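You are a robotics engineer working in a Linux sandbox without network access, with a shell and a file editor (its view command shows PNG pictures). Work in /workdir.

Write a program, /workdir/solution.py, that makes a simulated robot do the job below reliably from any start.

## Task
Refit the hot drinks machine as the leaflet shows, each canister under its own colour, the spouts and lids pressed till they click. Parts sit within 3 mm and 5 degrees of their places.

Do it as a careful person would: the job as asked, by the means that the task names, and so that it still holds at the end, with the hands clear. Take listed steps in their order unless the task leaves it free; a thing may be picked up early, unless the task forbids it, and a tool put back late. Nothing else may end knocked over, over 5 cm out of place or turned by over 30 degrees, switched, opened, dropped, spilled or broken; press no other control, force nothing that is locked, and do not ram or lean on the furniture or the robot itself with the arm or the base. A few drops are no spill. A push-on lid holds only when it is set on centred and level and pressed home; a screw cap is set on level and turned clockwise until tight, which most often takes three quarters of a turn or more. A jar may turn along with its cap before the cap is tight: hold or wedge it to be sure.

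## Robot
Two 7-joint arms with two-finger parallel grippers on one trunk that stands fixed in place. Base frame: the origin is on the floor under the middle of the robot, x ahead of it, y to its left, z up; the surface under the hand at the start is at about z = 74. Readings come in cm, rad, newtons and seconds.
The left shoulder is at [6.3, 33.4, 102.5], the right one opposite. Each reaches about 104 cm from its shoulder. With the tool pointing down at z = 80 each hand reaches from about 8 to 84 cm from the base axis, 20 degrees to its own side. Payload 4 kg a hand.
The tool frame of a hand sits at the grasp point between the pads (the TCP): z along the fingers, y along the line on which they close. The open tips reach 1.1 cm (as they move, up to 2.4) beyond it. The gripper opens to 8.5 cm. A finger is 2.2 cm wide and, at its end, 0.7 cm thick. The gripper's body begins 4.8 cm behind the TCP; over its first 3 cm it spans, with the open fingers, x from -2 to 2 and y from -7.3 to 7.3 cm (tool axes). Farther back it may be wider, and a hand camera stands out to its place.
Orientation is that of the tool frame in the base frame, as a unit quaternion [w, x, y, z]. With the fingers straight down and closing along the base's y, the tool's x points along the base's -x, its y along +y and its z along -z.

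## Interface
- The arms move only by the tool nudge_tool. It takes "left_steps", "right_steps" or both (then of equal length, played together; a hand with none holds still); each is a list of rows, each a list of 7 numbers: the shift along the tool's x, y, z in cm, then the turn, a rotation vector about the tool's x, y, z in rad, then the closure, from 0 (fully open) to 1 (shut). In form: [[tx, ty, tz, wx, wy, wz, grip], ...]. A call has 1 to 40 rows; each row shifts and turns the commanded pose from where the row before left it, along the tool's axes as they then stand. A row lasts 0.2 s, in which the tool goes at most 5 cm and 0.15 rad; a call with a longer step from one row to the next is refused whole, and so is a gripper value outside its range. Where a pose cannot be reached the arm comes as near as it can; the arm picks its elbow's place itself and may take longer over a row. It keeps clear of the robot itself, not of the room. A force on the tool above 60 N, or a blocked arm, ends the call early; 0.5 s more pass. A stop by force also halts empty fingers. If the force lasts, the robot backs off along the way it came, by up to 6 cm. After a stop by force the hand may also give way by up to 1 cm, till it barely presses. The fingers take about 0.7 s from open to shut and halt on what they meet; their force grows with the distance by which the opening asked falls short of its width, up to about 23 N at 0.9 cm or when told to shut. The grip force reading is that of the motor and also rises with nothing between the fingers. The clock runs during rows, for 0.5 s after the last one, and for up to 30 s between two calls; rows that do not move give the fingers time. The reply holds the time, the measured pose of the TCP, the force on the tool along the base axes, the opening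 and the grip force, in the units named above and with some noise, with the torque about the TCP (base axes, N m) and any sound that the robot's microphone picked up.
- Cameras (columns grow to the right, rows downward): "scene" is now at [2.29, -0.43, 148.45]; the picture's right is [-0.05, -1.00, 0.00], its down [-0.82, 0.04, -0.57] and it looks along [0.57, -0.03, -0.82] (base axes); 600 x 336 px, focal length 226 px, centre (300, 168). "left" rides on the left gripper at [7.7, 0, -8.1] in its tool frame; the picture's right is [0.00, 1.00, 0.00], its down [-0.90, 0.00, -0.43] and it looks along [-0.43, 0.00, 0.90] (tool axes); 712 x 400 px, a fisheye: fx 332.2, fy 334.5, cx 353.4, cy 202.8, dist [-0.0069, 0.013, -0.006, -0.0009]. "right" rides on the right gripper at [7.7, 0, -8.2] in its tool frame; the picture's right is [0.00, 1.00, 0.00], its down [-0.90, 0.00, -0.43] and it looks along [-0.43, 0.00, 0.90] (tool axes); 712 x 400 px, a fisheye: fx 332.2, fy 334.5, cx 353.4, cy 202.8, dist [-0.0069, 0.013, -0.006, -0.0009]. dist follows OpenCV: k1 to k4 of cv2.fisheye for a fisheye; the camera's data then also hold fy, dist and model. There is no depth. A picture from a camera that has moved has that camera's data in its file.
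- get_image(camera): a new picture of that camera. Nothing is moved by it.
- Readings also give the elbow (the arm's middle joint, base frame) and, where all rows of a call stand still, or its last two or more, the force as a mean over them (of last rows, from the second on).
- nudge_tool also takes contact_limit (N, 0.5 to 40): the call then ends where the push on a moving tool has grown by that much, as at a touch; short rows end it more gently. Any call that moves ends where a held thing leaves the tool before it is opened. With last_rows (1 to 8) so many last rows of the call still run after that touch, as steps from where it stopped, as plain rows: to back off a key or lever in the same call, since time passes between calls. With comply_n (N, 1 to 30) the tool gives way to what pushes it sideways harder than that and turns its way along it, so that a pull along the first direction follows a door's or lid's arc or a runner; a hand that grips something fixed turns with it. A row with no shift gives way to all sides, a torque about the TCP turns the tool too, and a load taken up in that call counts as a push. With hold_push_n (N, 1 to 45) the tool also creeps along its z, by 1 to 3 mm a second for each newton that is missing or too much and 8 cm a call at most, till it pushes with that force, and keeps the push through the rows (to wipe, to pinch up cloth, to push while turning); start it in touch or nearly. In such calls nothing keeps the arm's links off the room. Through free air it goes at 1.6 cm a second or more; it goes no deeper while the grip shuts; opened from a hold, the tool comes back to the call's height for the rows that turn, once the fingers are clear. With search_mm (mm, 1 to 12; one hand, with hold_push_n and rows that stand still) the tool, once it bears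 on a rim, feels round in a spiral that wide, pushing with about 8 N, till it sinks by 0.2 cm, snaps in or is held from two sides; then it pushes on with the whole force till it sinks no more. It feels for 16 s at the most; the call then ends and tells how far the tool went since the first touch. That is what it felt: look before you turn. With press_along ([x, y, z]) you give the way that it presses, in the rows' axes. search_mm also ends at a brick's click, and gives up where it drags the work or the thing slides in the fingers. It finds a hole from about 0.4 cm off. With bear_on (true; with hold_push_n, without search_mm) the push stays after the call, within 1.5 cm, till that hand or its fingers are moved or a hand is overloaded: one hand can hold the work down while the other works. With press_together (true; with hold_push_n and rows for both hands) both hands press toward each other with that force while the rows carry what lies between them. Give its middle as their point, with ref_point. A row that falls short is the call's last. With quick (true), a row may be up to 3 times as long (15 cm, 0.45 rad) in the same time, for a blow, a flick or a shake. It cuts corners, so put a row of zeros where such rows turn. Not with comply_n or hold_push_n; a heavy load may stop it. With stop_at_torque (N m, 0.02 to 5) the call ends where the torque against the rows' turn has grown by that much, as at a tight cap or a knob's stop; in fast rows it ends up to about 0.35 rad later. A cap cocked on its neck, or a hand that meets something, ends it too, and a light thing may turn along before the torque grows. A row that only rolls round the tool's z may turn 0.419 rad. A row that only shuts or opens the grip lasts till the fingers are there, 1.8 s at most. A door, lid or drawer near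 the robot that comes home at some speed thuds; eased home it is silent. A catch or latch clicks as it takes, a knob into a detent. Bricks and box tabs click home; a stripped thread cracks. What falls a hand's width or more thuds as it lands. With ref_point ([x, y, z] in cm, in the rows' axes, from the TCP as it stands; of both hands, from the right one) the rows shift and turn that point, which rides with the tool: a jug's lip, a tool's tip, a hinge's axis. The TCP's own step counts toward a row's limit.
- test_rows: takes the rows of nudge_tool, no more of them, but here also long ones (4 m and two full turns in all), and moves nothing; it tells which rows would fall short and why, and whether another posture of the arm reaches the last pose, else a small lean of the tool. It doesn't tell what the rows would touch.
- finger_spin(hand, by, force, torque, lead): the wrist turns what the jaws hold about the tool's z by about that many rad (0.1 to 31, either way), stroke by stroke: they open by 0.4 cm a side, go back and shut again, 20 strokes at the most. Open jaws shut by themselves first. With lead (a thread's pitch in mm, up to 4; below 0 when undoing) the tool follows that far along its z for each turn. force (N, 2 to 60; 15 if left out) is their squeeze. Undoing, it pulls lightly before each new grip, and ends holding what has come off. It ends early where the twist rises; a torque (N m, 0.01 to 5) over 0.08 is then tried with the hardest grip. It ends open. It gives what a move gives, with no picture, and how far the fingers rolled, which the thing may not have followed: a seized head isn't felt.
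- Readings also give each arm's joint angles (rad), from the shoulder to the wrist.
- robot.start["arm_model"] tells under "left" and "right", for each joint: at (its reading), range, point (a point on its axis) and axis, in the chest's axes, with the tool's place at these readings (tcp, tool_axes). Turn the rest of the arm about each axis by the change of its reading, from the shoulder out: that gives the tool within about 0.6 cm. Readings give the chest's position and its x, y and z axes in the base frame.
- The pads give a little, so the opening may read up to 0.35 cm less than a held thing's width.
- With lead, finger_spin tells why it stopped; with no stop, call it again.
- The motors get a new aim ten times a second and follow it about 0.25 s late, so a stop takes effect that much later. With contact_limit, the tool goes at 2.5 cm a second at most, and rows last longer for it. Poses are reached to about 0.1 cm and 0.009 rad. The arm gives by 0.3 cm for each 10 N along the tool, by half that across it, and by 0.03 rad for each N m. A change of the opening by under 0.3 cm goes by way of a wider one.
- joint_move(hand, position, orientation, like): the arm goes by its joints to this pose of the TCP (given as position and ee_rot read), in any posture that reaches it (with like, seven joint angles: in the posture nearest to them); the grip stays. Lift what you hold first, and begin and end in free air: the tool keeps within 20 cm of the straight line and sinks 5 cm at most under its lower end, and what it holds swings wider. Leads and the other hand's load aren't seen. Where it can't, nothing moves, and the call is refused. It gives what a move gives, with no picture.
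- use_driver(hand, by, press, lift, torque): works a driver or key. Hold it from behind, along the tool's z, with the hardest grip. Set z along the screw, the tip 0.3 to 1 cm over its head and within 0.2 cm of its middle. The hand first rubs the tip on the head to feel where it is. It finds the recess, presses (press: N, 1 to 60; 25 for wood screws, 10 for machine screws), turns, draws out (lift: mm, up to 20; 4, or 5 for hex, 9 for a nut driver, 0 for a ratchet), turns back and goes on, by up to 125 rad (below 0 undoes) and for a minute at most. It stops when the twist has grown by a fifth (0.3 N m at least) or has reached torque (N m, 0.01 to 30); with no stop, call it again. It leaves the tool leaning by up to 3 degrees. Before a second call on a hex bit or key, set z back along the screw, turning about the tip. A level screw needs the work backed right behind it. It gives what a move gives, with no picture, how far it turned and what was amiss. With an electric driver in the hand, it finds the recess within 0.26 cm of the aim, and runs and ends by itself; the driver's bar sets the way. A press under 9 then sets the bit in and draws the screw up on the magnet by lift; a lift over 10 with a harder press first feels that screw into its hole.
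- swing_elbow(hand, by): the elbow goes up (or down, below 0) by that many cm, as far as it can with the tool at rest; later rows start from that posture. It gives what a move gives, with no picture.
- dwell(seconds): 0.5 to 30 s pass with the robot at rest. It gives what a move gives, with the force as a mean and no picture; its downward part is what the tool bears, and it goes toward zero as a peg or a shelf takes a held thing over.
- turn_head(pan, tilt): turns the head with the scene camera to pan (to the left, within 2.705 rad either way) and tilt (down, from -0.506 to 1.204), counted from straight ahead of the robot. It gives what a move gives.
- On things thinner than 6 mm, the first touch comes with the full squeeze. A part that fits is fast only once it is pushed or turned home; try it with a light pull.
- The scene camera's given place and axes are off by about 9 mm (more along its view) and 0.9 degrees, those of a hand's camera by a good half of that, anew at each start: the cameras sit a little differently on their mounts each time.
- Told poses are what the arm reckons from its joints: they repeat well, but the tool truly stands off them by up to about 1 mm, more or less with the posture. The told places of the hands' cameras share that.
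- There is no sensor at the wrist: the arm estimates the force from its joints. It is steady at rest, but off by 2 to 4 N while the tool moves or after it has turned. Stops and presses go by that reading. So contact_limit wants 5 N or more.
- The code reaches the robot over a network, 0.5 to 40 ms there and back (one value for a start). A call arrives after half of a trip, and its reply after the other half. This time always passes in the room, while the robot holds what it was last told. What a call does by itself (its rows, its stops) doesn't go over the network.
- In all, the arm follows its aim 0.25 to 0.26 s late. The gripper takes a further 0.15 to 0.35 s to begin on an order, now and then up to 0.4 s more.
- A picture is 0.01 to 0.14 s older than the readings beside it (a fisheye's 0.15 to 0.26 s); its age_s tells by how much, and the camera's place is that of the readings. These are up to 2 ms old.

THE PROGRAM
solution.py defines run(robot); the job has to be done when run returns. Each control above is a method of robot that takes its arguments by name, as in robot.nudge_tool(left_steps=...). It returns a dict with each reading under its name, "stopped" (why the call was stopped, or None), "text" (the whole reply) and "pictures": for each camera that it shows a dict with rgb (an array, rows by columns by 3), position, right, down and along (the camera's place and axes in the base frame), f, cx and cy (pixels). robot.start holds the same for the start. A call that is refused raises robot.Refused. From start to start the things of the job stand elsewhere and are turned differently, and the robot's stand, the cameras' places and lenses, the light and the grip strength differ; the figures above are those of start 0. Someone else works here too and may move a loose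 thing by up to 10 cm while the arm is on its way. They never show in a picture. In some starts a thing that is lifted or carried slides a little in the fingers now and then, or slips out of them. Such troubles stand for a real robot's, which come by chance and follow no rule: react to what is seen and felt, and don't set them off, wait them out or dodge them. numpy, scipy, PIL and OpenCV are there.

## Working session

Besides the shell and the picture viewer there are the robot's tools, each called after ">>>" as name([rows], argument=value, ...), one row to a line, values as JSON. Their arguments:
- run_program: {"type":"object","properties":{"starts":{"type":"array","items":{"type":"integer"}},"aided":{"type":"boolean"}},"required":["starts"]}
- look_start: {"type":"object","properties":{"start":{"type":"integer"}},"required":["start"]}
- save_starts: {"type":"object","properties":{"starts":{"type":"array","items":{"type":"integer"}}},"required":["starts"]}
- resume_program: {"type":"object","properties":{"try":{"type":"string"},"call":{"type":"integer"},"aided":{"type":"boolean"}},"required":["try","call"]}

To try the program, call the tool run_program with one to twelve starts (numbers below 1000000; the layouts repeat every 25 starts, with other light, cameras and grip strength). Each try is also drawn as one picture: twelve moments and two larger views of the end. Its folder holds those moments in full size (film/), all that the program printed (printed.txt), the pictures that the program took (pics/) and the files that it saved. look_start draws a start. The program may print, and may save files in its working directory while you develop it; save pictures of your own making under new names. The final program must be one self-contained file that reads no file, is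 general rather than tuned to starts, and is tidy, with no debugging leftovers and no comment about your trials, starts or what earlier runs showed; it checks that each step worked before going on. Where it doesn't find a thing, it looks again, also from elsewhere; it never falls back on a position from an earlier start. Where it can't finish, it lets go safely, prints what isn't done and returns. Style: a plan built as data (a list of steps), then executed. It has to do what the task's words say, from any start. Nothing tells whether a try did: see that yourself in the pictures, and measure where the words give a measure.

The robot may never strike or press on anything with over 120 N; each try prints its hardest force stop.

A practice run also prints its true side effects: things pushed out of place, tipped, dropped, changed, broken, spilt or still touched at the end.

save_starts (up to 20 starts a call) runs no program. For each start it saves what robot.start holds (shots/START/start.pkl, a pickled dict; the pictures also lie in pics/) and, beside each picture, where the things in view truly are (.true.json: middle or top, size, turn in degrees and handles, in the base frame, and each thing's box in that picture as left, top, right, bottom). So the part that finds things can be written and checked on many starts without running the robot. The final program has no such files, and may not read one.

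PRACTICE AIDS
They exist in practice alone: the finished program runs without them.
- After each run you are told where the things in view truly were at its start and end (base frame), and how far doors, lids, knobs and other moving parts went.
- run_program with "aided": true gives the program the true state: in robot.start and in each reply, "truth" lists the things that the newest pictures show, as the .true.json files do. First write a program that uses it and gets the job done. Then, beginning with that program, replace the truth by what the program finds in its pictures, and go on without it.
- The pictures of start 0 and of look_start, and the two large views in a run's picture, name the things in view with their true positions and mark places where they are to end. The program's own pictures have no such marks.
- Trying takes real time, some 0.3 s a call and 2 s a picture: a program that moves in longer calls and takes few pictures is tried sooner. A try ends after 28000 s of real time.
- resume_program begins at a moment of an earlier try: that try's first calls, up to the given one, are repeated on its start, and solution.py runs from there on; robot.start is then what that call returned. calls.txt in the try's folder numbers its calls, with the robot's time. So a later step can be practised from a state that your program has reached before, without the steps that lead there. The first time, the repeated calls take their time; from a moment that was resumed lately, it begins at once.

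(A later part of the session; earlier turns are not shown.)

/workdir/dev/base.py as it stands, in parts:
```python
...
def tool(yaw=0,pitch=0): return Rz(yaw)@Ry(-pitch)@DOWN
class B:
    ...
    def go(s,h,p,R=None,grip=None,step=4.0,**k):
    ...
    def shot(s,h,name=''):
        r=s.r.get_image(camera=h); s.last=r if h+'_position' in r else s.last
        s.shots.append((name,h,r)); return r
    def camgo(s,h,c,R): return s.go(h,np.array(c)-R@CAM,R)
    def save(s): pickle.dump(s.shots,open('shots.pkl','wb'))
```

>>> run_program(starts=[0], aided=true)

```text
start 0: the program ran to its end; ended at 11 s after 9 calls; force stops 0; side effects: none; picture: runs/004_start0/film.png
truly, at the start (base frame, cm): mixing funnel middle [56.1, -19.3, 76.2], turned -81.0 degrees; steam trap middle [47.0, -14.6, 74.9], turned -129.0 degrees; tea canister middle [63.7, 20.4, 79.2], turned 73.0 degrees; powder chute middle [39.2, 8.8, 76.2], turned 141.0 degrees; mixing funnel middle [56.7, -28.2, 76.2], turned -84.0 degrees; steam trap middle [47.2, -30.9, 74.9], turned -86.0 degrees; coffee canister middle [46.9, 16.7, 79.2], turned 92.0 degrees; powder chute middle [52.6, 30.2, 76.2], turned -3.0 degrees; drip tray middle [37.2, -23.9, 75.3], turned -88.0 degrees; drip grille middle [36.8, -4.3, 75.0], turned 91.0 degrees; whipper spout middle [66.8, -37.8, 76.3], turned 114.0 degrees; canister lid middle [40.1, 27.9, 75.2], turned -16.0 degrees; whipper spout middle [47.1, -38.9, 76.3], turned -94.0 degrees; canister lid middle [77.2, 34.3, 75.2], turned 82.0 degrees
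truly, at the end (base frame, cm): mixing funnel middle [56.1, -19.3, 76.2], turned -81.0 degrees; steam trap middle [47.0, -14.6, 74.9], turned -129.0 degrees; tea canister middle [63.7, 20.4, 79.2], turned 73.0 degrees; powder chute middle [39.2, 8.8, 76.2], turned 141.0 degrees; mixing funnel middle [56.7, -28.2, 76.2], turned -84.0 degrees; steam trap middle [47.2, -30.9, 74.9], turned -86.0 degrees; coffee canister middle [46.9, 16.7, 79.2], turned 92.0 degrees; powder chute middle [52.6, 30.2, 76.2], turned -3.0 degrees; drip tray middle [37.2, -23.9, 75.3], turned -88.0 degrees; drip grille middle [36.8, -4.3, 75.0], turned 91.0 degrees; whipper spout middle [66.8, -37.8, 76.3], turned 114.0 degrees; canister lid middle [40.1, 27.9, 75.2], turned -16.0 degrees; whipper spout middle [47.1, -38.9, 76.3], turned -94.0 degrees; canister lid middle [77.2, 34.3, 75.2], turned 82.0 degrees; spout holder middle [65.0, -22.5, 75.7], turned -90.0 degrees
go left [ 35  30 117] err [-0.04  0.    0.02] [-0.11 -0.11  0.11] None [-0.5, -1.0, 0.0] 8.53 []
time_s: 2.0
left_position: [34.96, 30.0, 117.02]
left_ee_rot: [0.001, -0.001, 1.0, -0.001]
left_force: [-0.5, -1.0, 0.0]
left_ft_torque: [0.19, -0.04, 0.04]
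left_grip_width: 8.53
left_grip_force: 0.1
left_joint angles: [0.227, -0.054, 0.12, 1.515, 0.005, 1.679, 3.033]
left_elbow: [3.91, 34.01, 144.5]
right_position: [33.65, -16.81, 121.69]
right_ee_rot: [0.0, 0.0, 1.0, 0.0]
right_force: [0.2, 0.9, -0.3]
right_ft_torque: [-0.12, 0.02, 0.06]
right_grip_width: 8.53
right_grip_force: 0.1
right_joint angles: [0.546, 0.038, 0.021, 1.271, -0.002, 1.833, 2.618]
right_elbow: [7.7, -32.6, 144.5]
left joints allow a turn about the tool's z of: [0.0, -6.109]
chest position: [0.01, -0.0, 102.48]
chest axes: [[1.0, 0.0001, 0.0], [-0.0001, 1.0, 0.0], [0.0, 0.0, 1.0]]
head pan, tilt: [-0.054, 0.965]
taken dict_keys(['stopped', 'text', 'taken', 'truth', 'pictures'])
go right [ 60.4  -25.   107.91] err [-0.04  0.1   0.1 ] [0.11 0.04 0.02] None [0.6, -0.1, 2.0] 8.53 []
go right [ 70.4  -25.    99.91] err [ 0.14  0.04 -0.03] [ 0.02  0.04 -0.11] None [-0.2, 0.8, -1.4] 8.53 []
go right [ 55.4  -25.   107.91] err [-0.13 -0.12 -0.06] [ 0.   -0.07  0.  ] None [1.1, 1.3, -0.2] 8.53 []
go right [ 44.53   0.   106.17] err [-0.04 -0.09 -0.11] [-0.1   0.07 -0.13] None [2.6, 0.2, 1.0] 8.53 []
```

```bash
cd /workdir; ls -R runs/004_start0; cat runs/004_start0/calls.txt
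```

```text
runs/004_start0:
calls.txt
film
film.png
pics
printed.txt
shots.pkl
solution.py

runs/004_start0/film:
00_0s.png
01_0s.png
02_6s.png
03_6s.png
04_6s.png
05_6s.png
06_11s.png
07_11s.png
08_11s.png
09_11s.png
10_11s.png
11_11s.png

runs/004_start0/pics:
000_left.json
000_left.png
000_right.json
000_right.png
000_scene.json
000_scene.png
002_right.json
002_right.png
004_right.json
004_right.png
007_right.json
007_right.png
011_right.json
011_right.png
1 2.0 s nudge_tool
2 2.0 s get_image
3 4.9 s nudge_tool
4 4.9 s get_image
5 6.3 s nudge_tool
6 6.3 s get_image
7 8.7 s nudge_tool
8 11.3 s nudge_tool
9 11.4 s get_image
```

View /workdir/runs/004_start0/film.png

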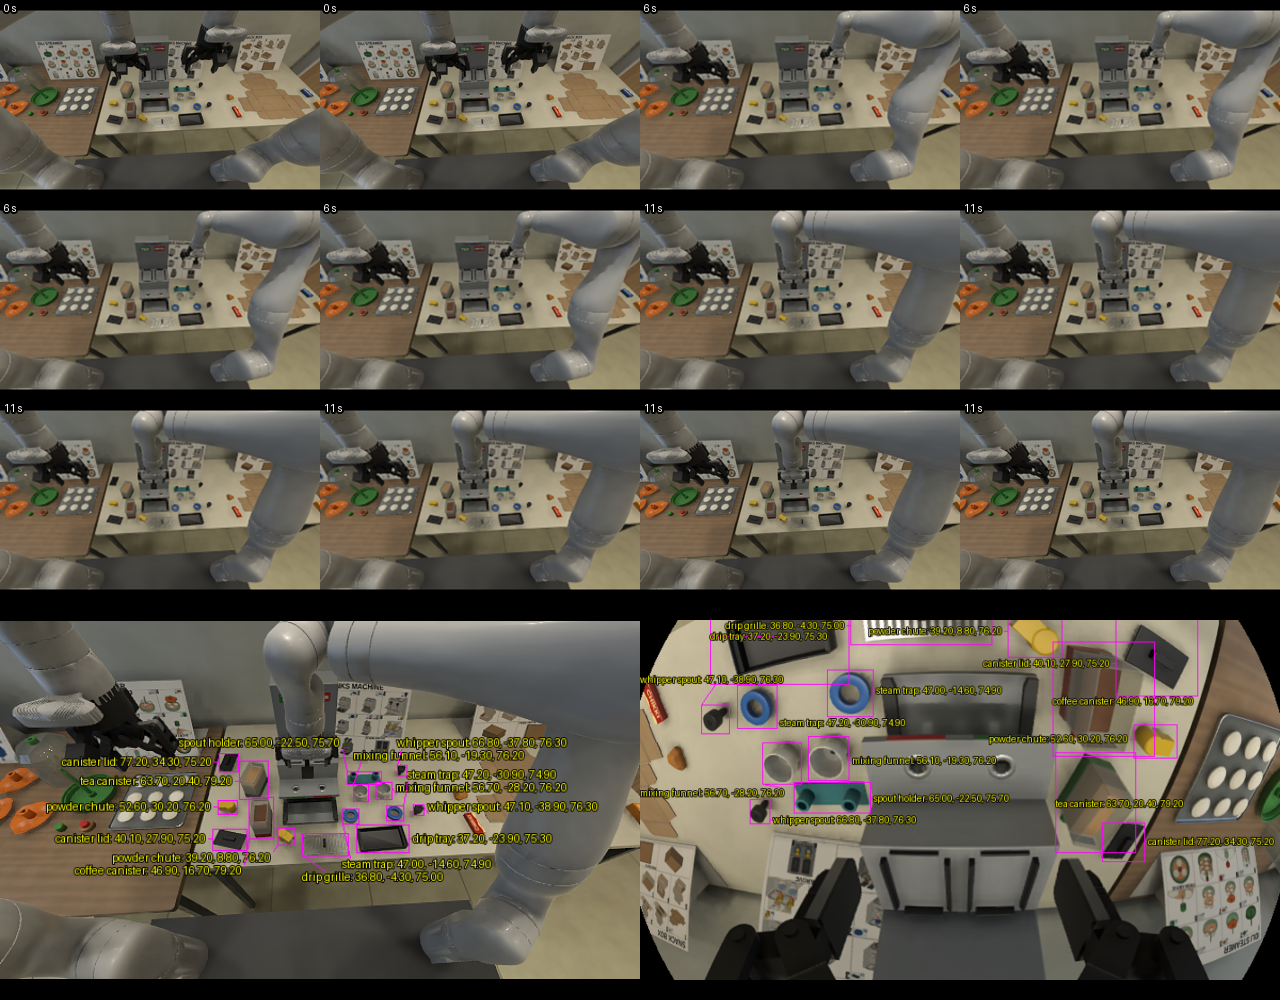

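```bash
cd /workdir; python3 -c "
import cv2,numpy as np
a=[cv2.resize(cv2.imread(f'runs/004_start0/pics/{n}_right.png')[::-1,::-1],None,fx=2,fy=2,interpolation=cv2.INTER_CUBIC) for n in ['004','007']]
cv2.imwrite('/tmp/v.png',np.vstack(a))"
```

```text
(no output)
```

View /tmp/v.png

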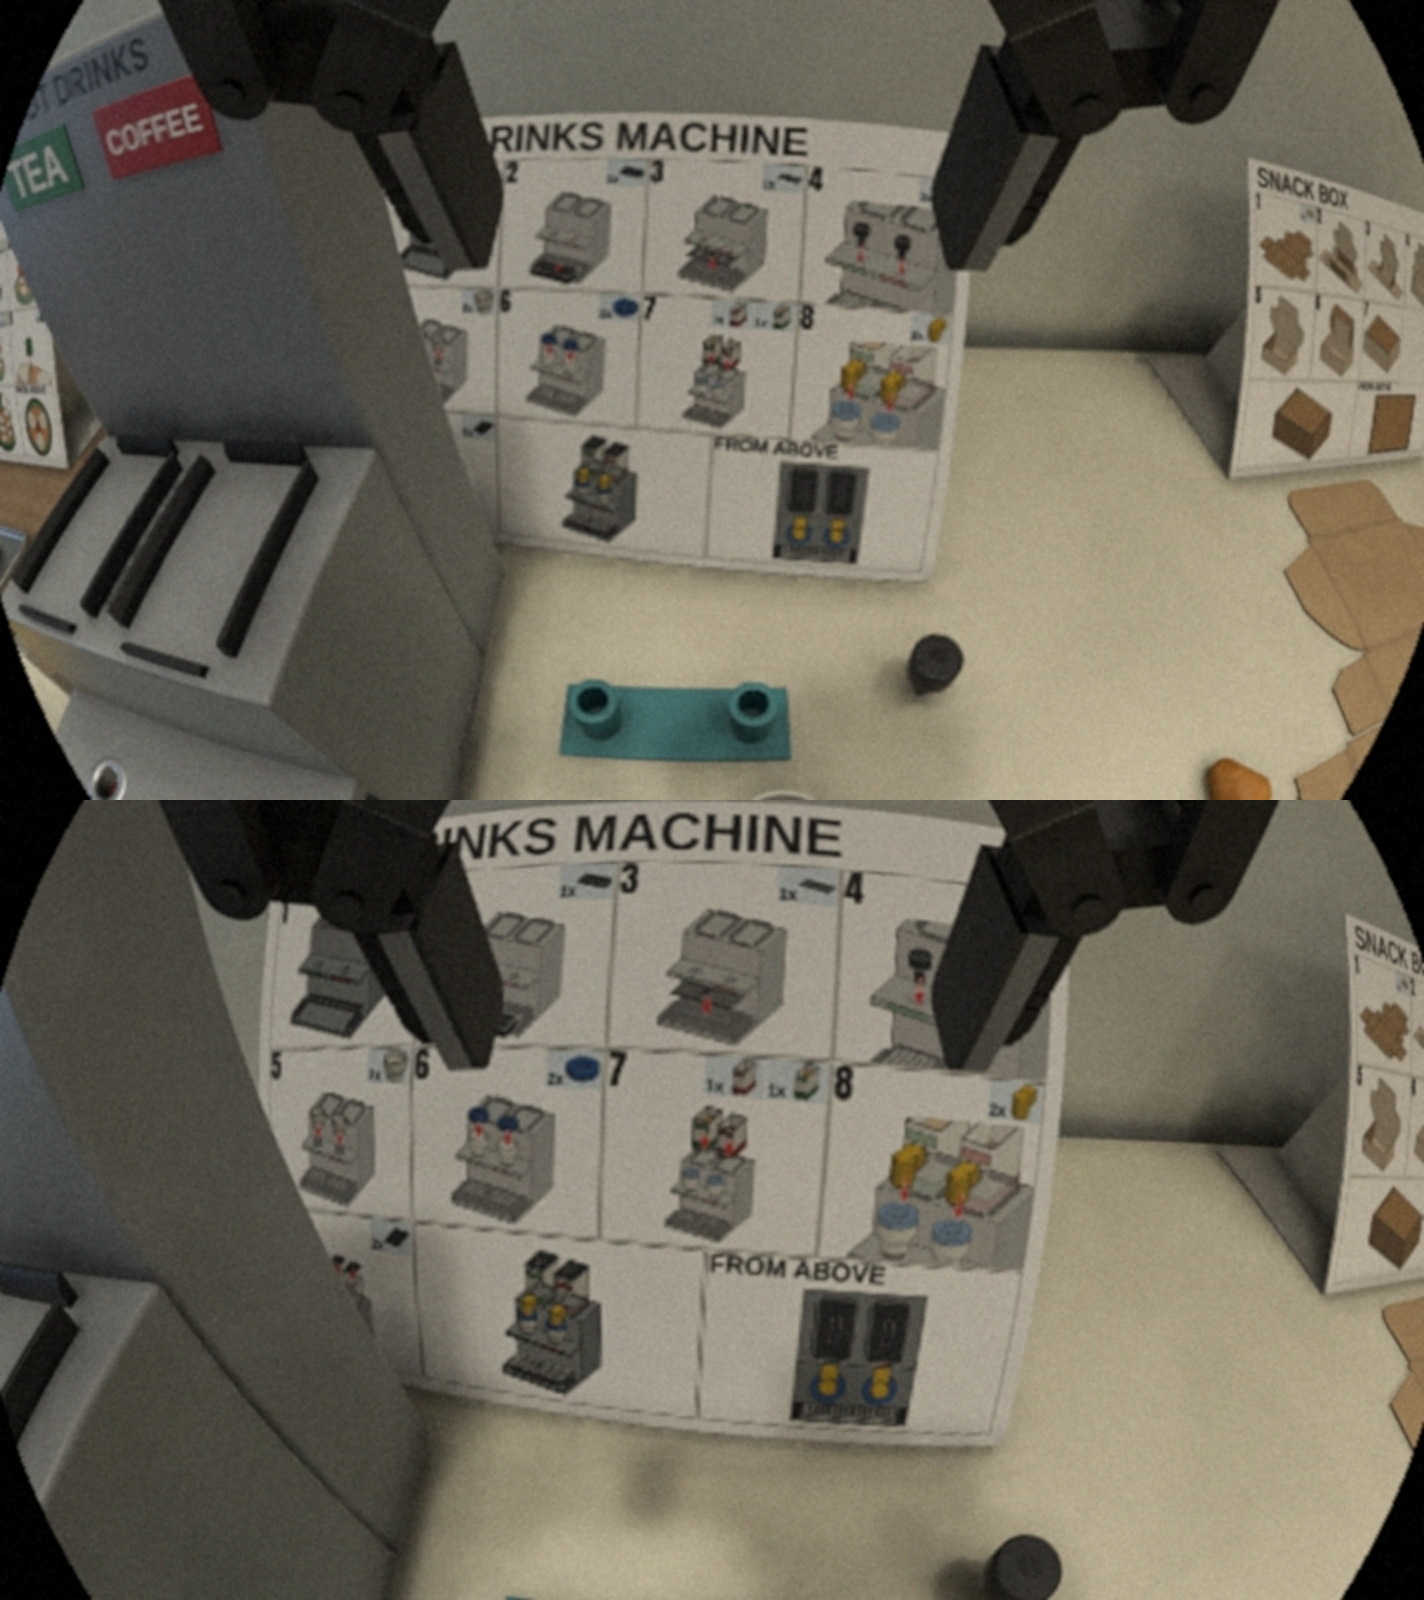

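```bash
cd /workdir; cat > dev/cam.py <<'E'
import numpy as np, cv2, json, pickle
class Cam:
    def __init__(s,d,rgb=None):
        s.p=np.array(d['position'],float); R=np.array([d['right'],d['down'],d['along']],float).T
        u,_,v=np.linalg.svd(R); s.R=u@v
        s.fx=d['f']; s.fy=d.get('fy',d['f']); s.cx=d['cx']; s.cy=d['cy']; s.k=d.get('dist'); s.rgb=d.get('rgb',rgb)
    def proj(s,P):
        q=(np.asarray(P,float)-s.p)@s.R
        if s.k is None: return np.stack([s.cx+s.fx*q[...,0]/q[...,2],s.cy+s.fy*q[...,1]/q[...,2]],-1)
        r=np.hypot(q[...,0],q[...,1])+1e-12; t=np.arctan2(r,q[...,2]); t2=t*t; k=s.k
        d=t*(1+t2*(k[0]+t2*(k[1]+t2*(k[2]+t2*k[3]))))/r
        return np.stack([s.cx+s.fx*d*q[...,0],s.cy+s.fy*d*q[...,1]],-1)
    def ray(s,uv):
        uv=np.asarray(uv,float); x=(uv[...,0]-s.cx)/s.fx; y=(uv[...,1]-s.cy)/s.fy
        if s.k is None:
            q=np.stack([x,y,np.ones_like(x)],-1); q/=np.linalg.norm(q,axis=-1,keepdims=True); return q@s.R.T
        d=np.hypot(x,y)+1e-12; t=d.copy(); k=s.k
        for _ in range(8):
            t2=t*t; t=d/(1+t2*(k[0]+t2*(k[1]+t2*(k[2]+t2*k[3]))))
        return np.stack([np.sin(t)*x/d,np.sin(t)*y/d,np.cos(t)],-1)@s.R.T
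    def onz(s,uv,z):
        r=s.ray(uv); return s.p+r*((z-s.p[2])/r[...,2])[...,None]
    def warp(s,o,ex,ey,w,h,interp=cv2.INTER_CUBIC):
        j,i=np.meshgrid(np.arange(w),np.arange(h))
        uv=s.proj(np.asarray(o)+j[...,None]*np.asarray(ex)+i[...,None]*np.asarray(ey)).astype(np.float32)
        return cv2.remap(s.rgb,uv[...,0],uv[...,1],interp)
def load(f):
    f=f.replace('.png','')
    return Cam(json.load(open(f+'.json')),np.ascontiguousarray(cv2.imread(f+'.png')[:,:,::-1]))
def tri(obs):
    A=np.zeros((3,3));b=np.zeros(3)
    for c,uv in obs:
        r=c.ray(uv); M=np.eye(3)-np.outer(r,r); A+=M; b+=M@c.p
    P=np.linalg.solve(A,b); return P,[np.round(c.proj(P)-uv,1) for c,uv in obs]
def show(im,f='/tmp/v.png'): cv2.imwrite(f,np.ascontiguousarray(im[:,:,::-1]))
E
cd dev; python3 -c "
from cam import *
a=load('../runs/004_start0/pics/004_right');b=load('../runs/004_start0/pics/007_right')
f=lambda x,y:(711-x/2,399-y/2)
print(tri([(a,f(930,580)),(b,f(998,645))]))
print(tri([(a,f(805,128)),(b,f(838,20))]))
print(tri([(a,f(510,172)),(b,f(445,85))]))
print(tri([(a,f(497,422)),(b,f(413,418))]))
print(tri([(a,f(800,318)),(b,f(835,285))]))
print(tri([(a,f(378,452)),(b,f(160,490))]))
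"
```

```text
(array([ 76.49810299, -40.61395292,  72.37107312]), [array([-0.2,  0.3]), array([ 0.3, -0.3])])
(array([ 89.08301013, -30.13951123, 100.28273448]), [array([0.5, 0.2]), array([-0.7, -0.2])])
(array([ 90.77475565, -11.54968274,  97.39318026]), [array([-2.6,  1.9]), array([ 3.6, -2.7])])
(array([82.55554376, -9.91851796, 83.1371112 ]), [array([-0.2,  3.8]), array([ 0.3, -5.2])])
(array([ 82.53195358, -29.70300736,  90.8453405 ]), [array([0.6, 0.6]), array([-0.8, -0.9])])
(array([ 68.64277684, -10.05734249,  93.40771829]), [array([0.2, 1.3]), array([-0.4, -2.2])])
```

```bash
cd /workdir; cat dev/base.py > solution.py; cat >> solution.py <<'E'
def run(robot):
    b=B(robot)
    b.go('left',[35,35,117],tool())
    def view(h,c,yaw,pitch):
        b.camgo(h,c,tool(yaw,pitch)); b.last=robot.dwell(seconds=0.5); b.shot(h)
    b.camgo('right',[50,-30,112],tool(0,25))
    view('right',[68,-35,101],0,40)
    view('right',[65,-34,93],0,40)
    view('right',[62,-33,87],0,35)
    view('right',[63,-25,88],15,35)
    view('right',[66,-25,94],10,40)
    view('right',[68,-25,101],10,40)
    view('right',[66,-25,99],35,35)
    b.camgo('right',[50,-30,105],tool(0,25))
    view('right',[45,-28,100],50,30)
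    view('right',[30,-20,98],35,30)
    view('right',[25,0,98],0,35)
    view('right',[25,0,88],0,45)
    view('right',[35,0,105],0,10)
    view('right',[45,0,107],0,0)
    view('right',[52,0,112],0,0)
    b.save()
E
```

```text
(no output)
```

>>> run_program(starts=[0], aided=true)

```text
start 0: the program ran to its end; ended at 44 s after 45 calls; force stops 0; side effects: none; picture: runs/005_start0/film.png
truly, at the start (base frame, cm): mixing funnel middle [56.1, -19.3, 76.2], turned -81.0 degrees; steam trap middle [47.0, -14.6, 74.9], turned -129.0 degrees; tea canister middle [63.7, 20.4, 79.2], turned 73.0 degrees; powder chute middle [39.2, 8.8, 76.2], turned 141.0 degrees; mixing funnel middle [56.7, -28.2, 76.2], turned -84.0 degrees; steam trap middle [47.2, -30.9, 74.9], turned -86.0 degrees; coffee canister middle [46.9, 16.7, 79.2], turned 92.0 degrees; powder chute middle [52.6, 30.2, 76.2], turned -3.0 degrees; drip tray middle [37.2, -23.9, 75.3], turned -88.0 degrees; drip grille middle [36.8, -4.3, 75.0], turned 91.0 degrees; whipper spout middle [66.8, -37.8, 76.3], turned 114.0 degrees; canister lid middle [40.1, 27.9, 75.2], turned -16.0 degrees; whipper spout middle [47.1, -38.9, 76.3], turned -94.0 degrees; canister lid middle [77.2, 34.3, 75.2], turned 82.0 degrees
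truly, at the end (base frame, cm): mixing funnel middle [56.1, -19.3, 76.2], turned -81.0 degrees; steam trap middle [47.0, -14.6, 74.9], turned -129.0 degrees; tea canister middle [63.7, 20.4, 79.2], turned 73.0 degrees; powder chute middle [39.2, 8.8, 76.2], turned 141.0 degrees; mixing funnel middle [56.7, -28.2, 76.2], turned -84.0 degrees; steam trap middle [47.2, -30.9, 74.9], turned -86.0 degrees; coffee canister middle [46.9, 16.7, 79.2], turned 92.0 degrees; powder chute middle [52.6, 30.2, 76.2], turned -3.0 degrees; drip tray middle [37.2, -23.9, 75.3], turned -88.0 degrees; drip grille middle [36.8, -4.3, 75.0], turned 91.0 degrees; whipper spout middle [66.8, -37.8, 76.3], turned 114.0 degrees; canister lid middle [40.1, 27.9, 75.2], turned -16.0 degrees; whipper spout middle [47.1, -38.9, 76.3], turned -94.0 degrees; canister lid middle [77.2, 34.3, 75.2], turned 82.0 degrees; spout holder middle [65.0, -22.5, 75.7], turned -90.0 degrees; drinks machine leaflet middle [86.8, -20.2, 87.3], turned -97.0 degrees
go left [ 35  35 117] err [-0.02  0.02  0.03] [-0.11  0.    0.11] None [0.6, -1.1, 0.6] 8.53 []
go right [ 60.4  -30.   107.91] err [-0.    0.06 -0.01] [-0.05  0.18  0.22] None [1.1, 0.4, -1.6] 8.53 []
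go right [ 79.11 -35.    99.74] err [-0.01 -0.09  0.14] [ 0.08 -0.24 -0.22] None [0.3, 1.1, -1.5] 8.53 []
go right [ 76.11 -34.    91.74] err [-0.01  0.11 -0.  ] [0.03 0.01 0.25] None [1.4, 0.3, -1.5] 8.53 []
go right [ 72.95 -33.    84.78] err [ 0.04 -0.03 -0.01] [-0.18 -0.02 -0.18] None [0.6, 1.4, 0.5] 8.53 []
go right [ 73.58 -22.17  85.78] err [-0.02 -0.03  0.01] [-0.15  0.23 -0.09] None [0.6, -0.8, -0.1] 8.53 []
go right [ 76.94 -23.07  92.74] err [ 0.02 -0.04  0.01] [0.12 0.08 0.06] None [2.0, 2.5, -2.1] 8.53 []
go right [ 78.94 -23.07  99.74] err [-0.05  0.04 -0.07] [ 0.02 -0.03  0.02] None [-1.7, -0.2, -1.2] 8.53 []
go right [ 74.97 -18.72  96.78] err [-0.05 -0.08  0.11] [-0.22  0.15 -0.02] None [2.1, -1.4, 0.7] 8.53 []
go right [ 60.4  -30.   100.91] err [ 0.07 -0.01 -0.03] [ 0.39  0.04 -0.15] None [0.6, 0.4, 0.5] 8.53 []
go right [ 51.89 -19.79  96.84] err [-0.04 -0.09 -0.04] [-0.37 -0.08 -0.13] None [1.7, 1.8, 1.0] 8.53 []
go right [ 38.78 -13.85  94.84] err [-0.05 -0.03 -0.04] [-0.02 -0.3   0.05] None [-0.2, 1.8, 1.1] 8.53 []
go right [35.95  0.   95.78] err [-0.    0.1   0.05] [ 0.03  0.09 -0.11] None [-0.7, 0.5, -1.1] 8.53 []
go right [36.17  0.   87.72] err [-0.    0.    0.01] [-0.12  0.23 -0.3 ] None [2.0, -1.4, -2.4] 8.53 []
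go right [43.99  0.   98.36] err [ 0.02  0.01 -0.02] [-0.03 -0.44  0.34] None [-1.4, 1.2, 1.6] 8.53 []
go right [52.7  0.  98.9] err [-0.02 -0.03  0.01] [0.   0.57 0.  ] None [-0.3, -1.3, 1.2] 8.53 []
go right [ 59.7   0.  103.9] err [-0.02  0.04 -0.01] [0.23 0.11 0.  ] None [2.0, 0.5, 0.8] 8.53 []
```

```bash
cd /workdir/dev; cat > rd.py <<'E'
from cam import *
def shots(run):
    return [Cam(r['pictures'][h]) for n,h,r in pickle.load(open(f'/workdir/runs/{run}/shots.pkl','rb'))]
def big(c,k=2,rot=True):
    im=c.rgb[::-1,::-1] if rot else c.rgb
    return cv2.resize(np.ascontiguousarray(im),None,fx=k,fy=k,interpolation=cv2.INTER_CUBIC)
E
python3 -c "
from rd import *
S=shots('005_start0')
def crop(c): 
    im=big(c,2)[100:800,250:1150].astype(float); return np.clip(im*1.35,0,255).astype(np.uint8)
show(np.vstack([np.hstack([crop(S[0]),crop(S[1])]),np.hstack([crop(S[2]),crop(S[3])])]),'/tmp/v.png')
show(np.vstack([np.hstack([crop(S[4]),crop(S[5])]),np.hstack([crop(S[6]),crop(S[7])])]),'/tmp/v2.png')
"
```

```text
(no output)
```

View /tmp/v.png

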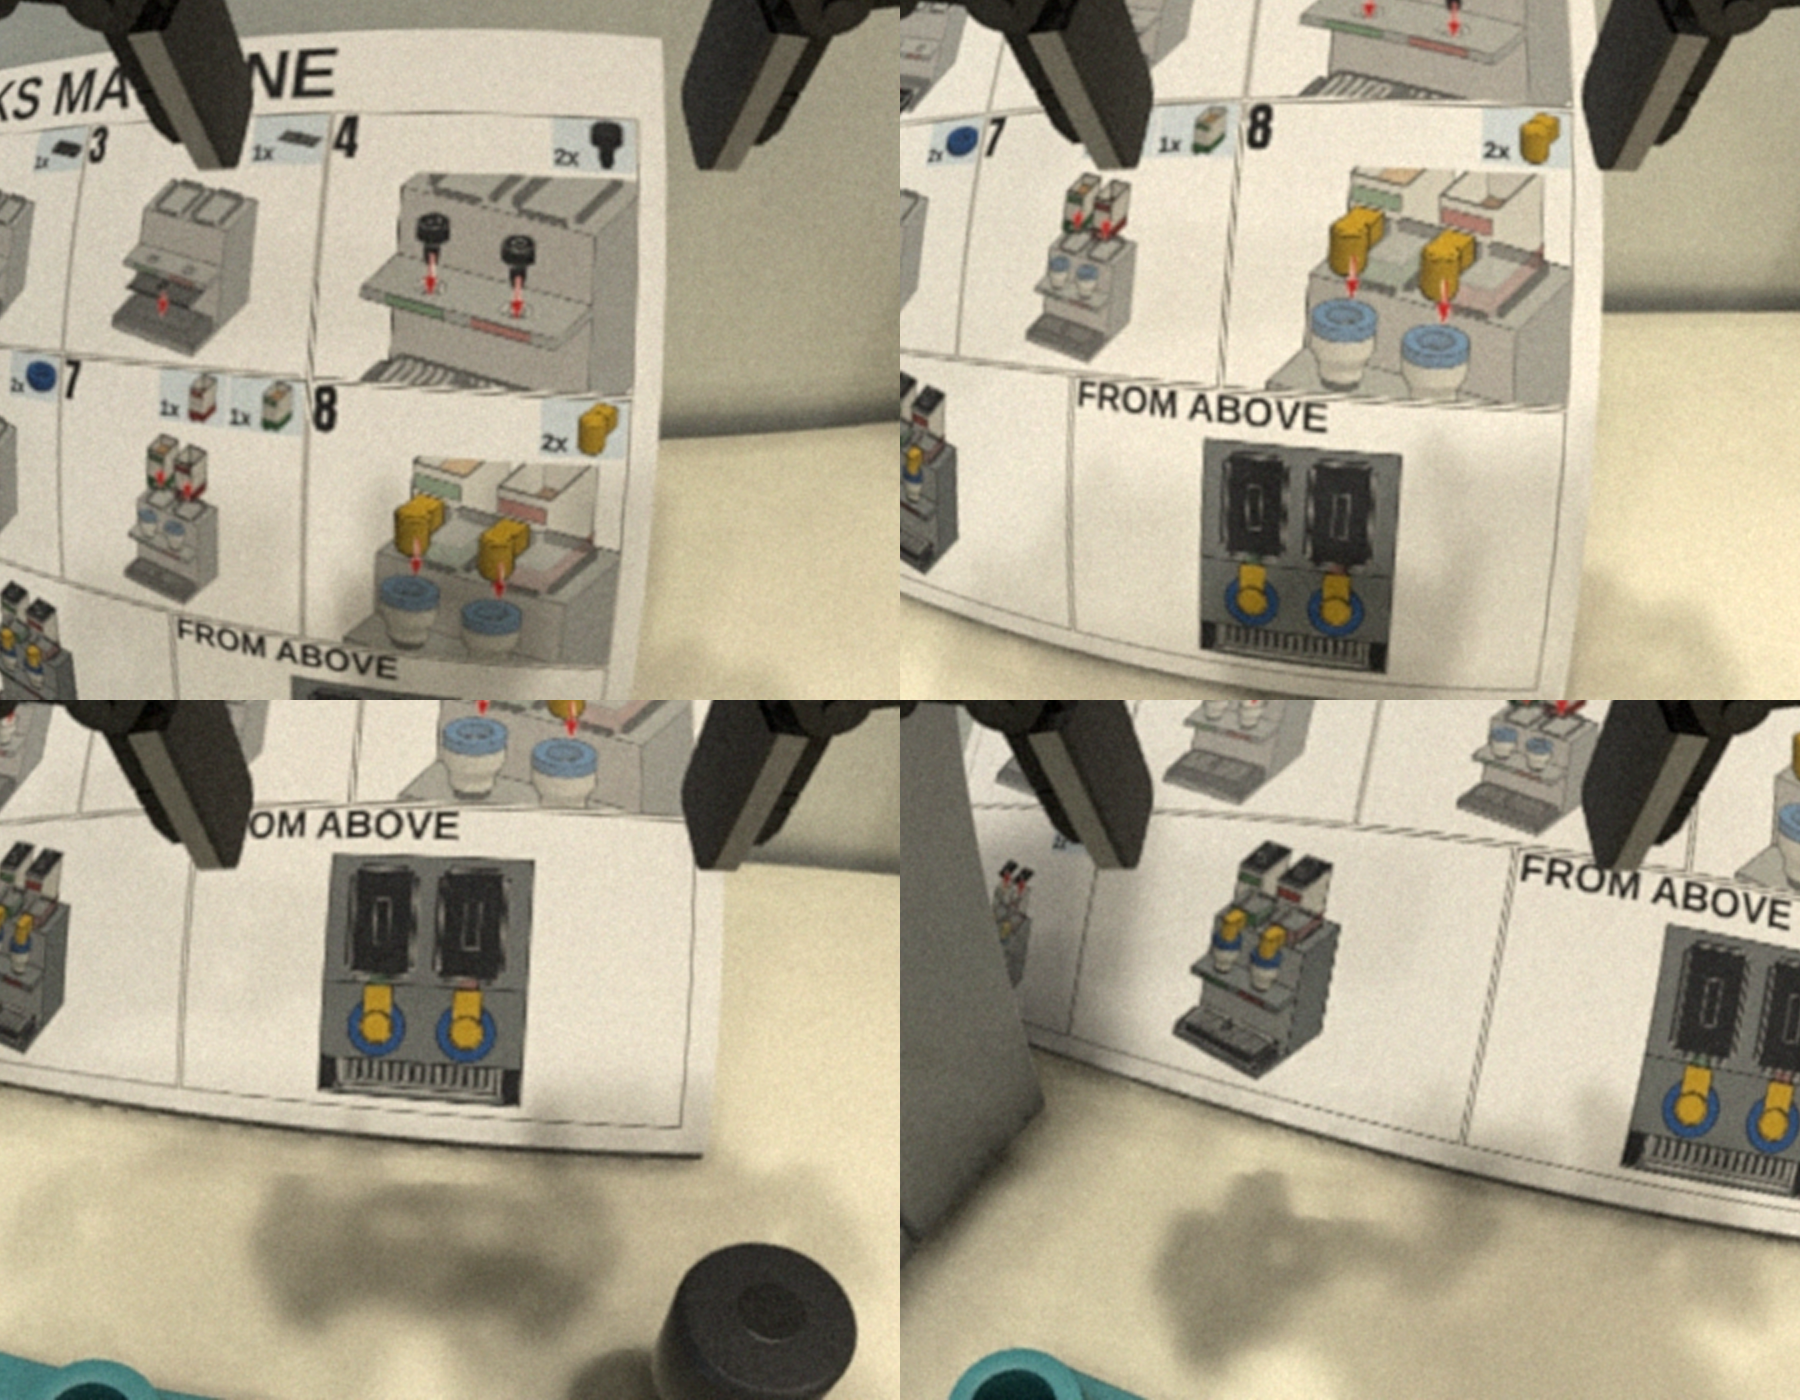

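View /tmp/v2.png

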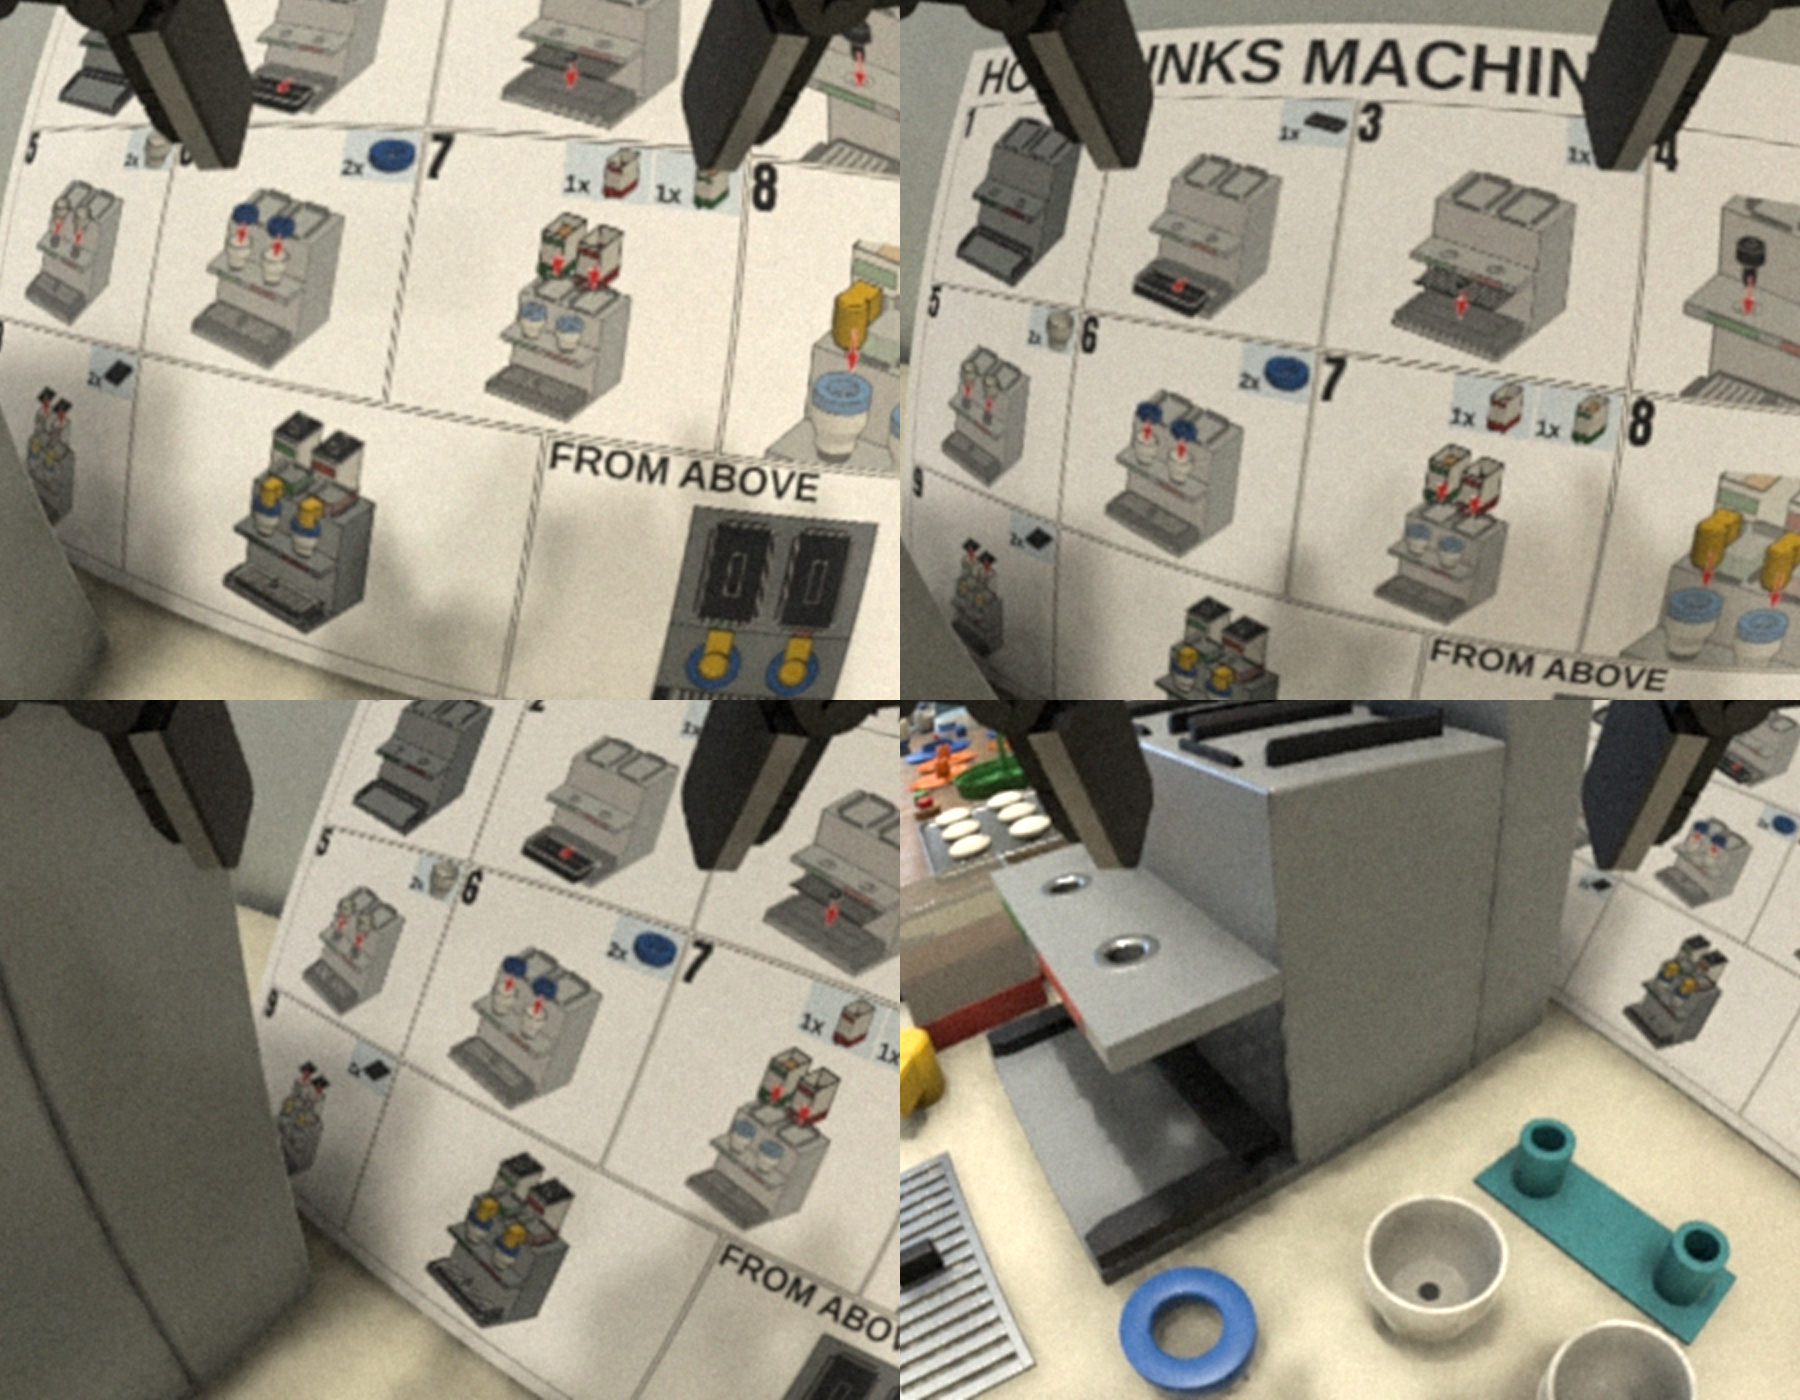

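```bash
cd /workdir/dev; python3 -c "
from rd import *
S=shots('005_start0')
def crop(c): 
    im=big(c,2)[0:800,250:1150].astype(float); return np.clip(255*(im/255)**0.75,0,255).astype(np.uint8)
show(np.vstack([np.hstack([crop(S[8]),crop(S[9])]),np.hstack([crop(S[10]),crop(S[11])])]),'/tmp/v.png')
show(np.vstack([np.hstack([crop(S[12]),crop(S[13])])]),'/tmp/v2.png')
"
```

```text
(no output)
```

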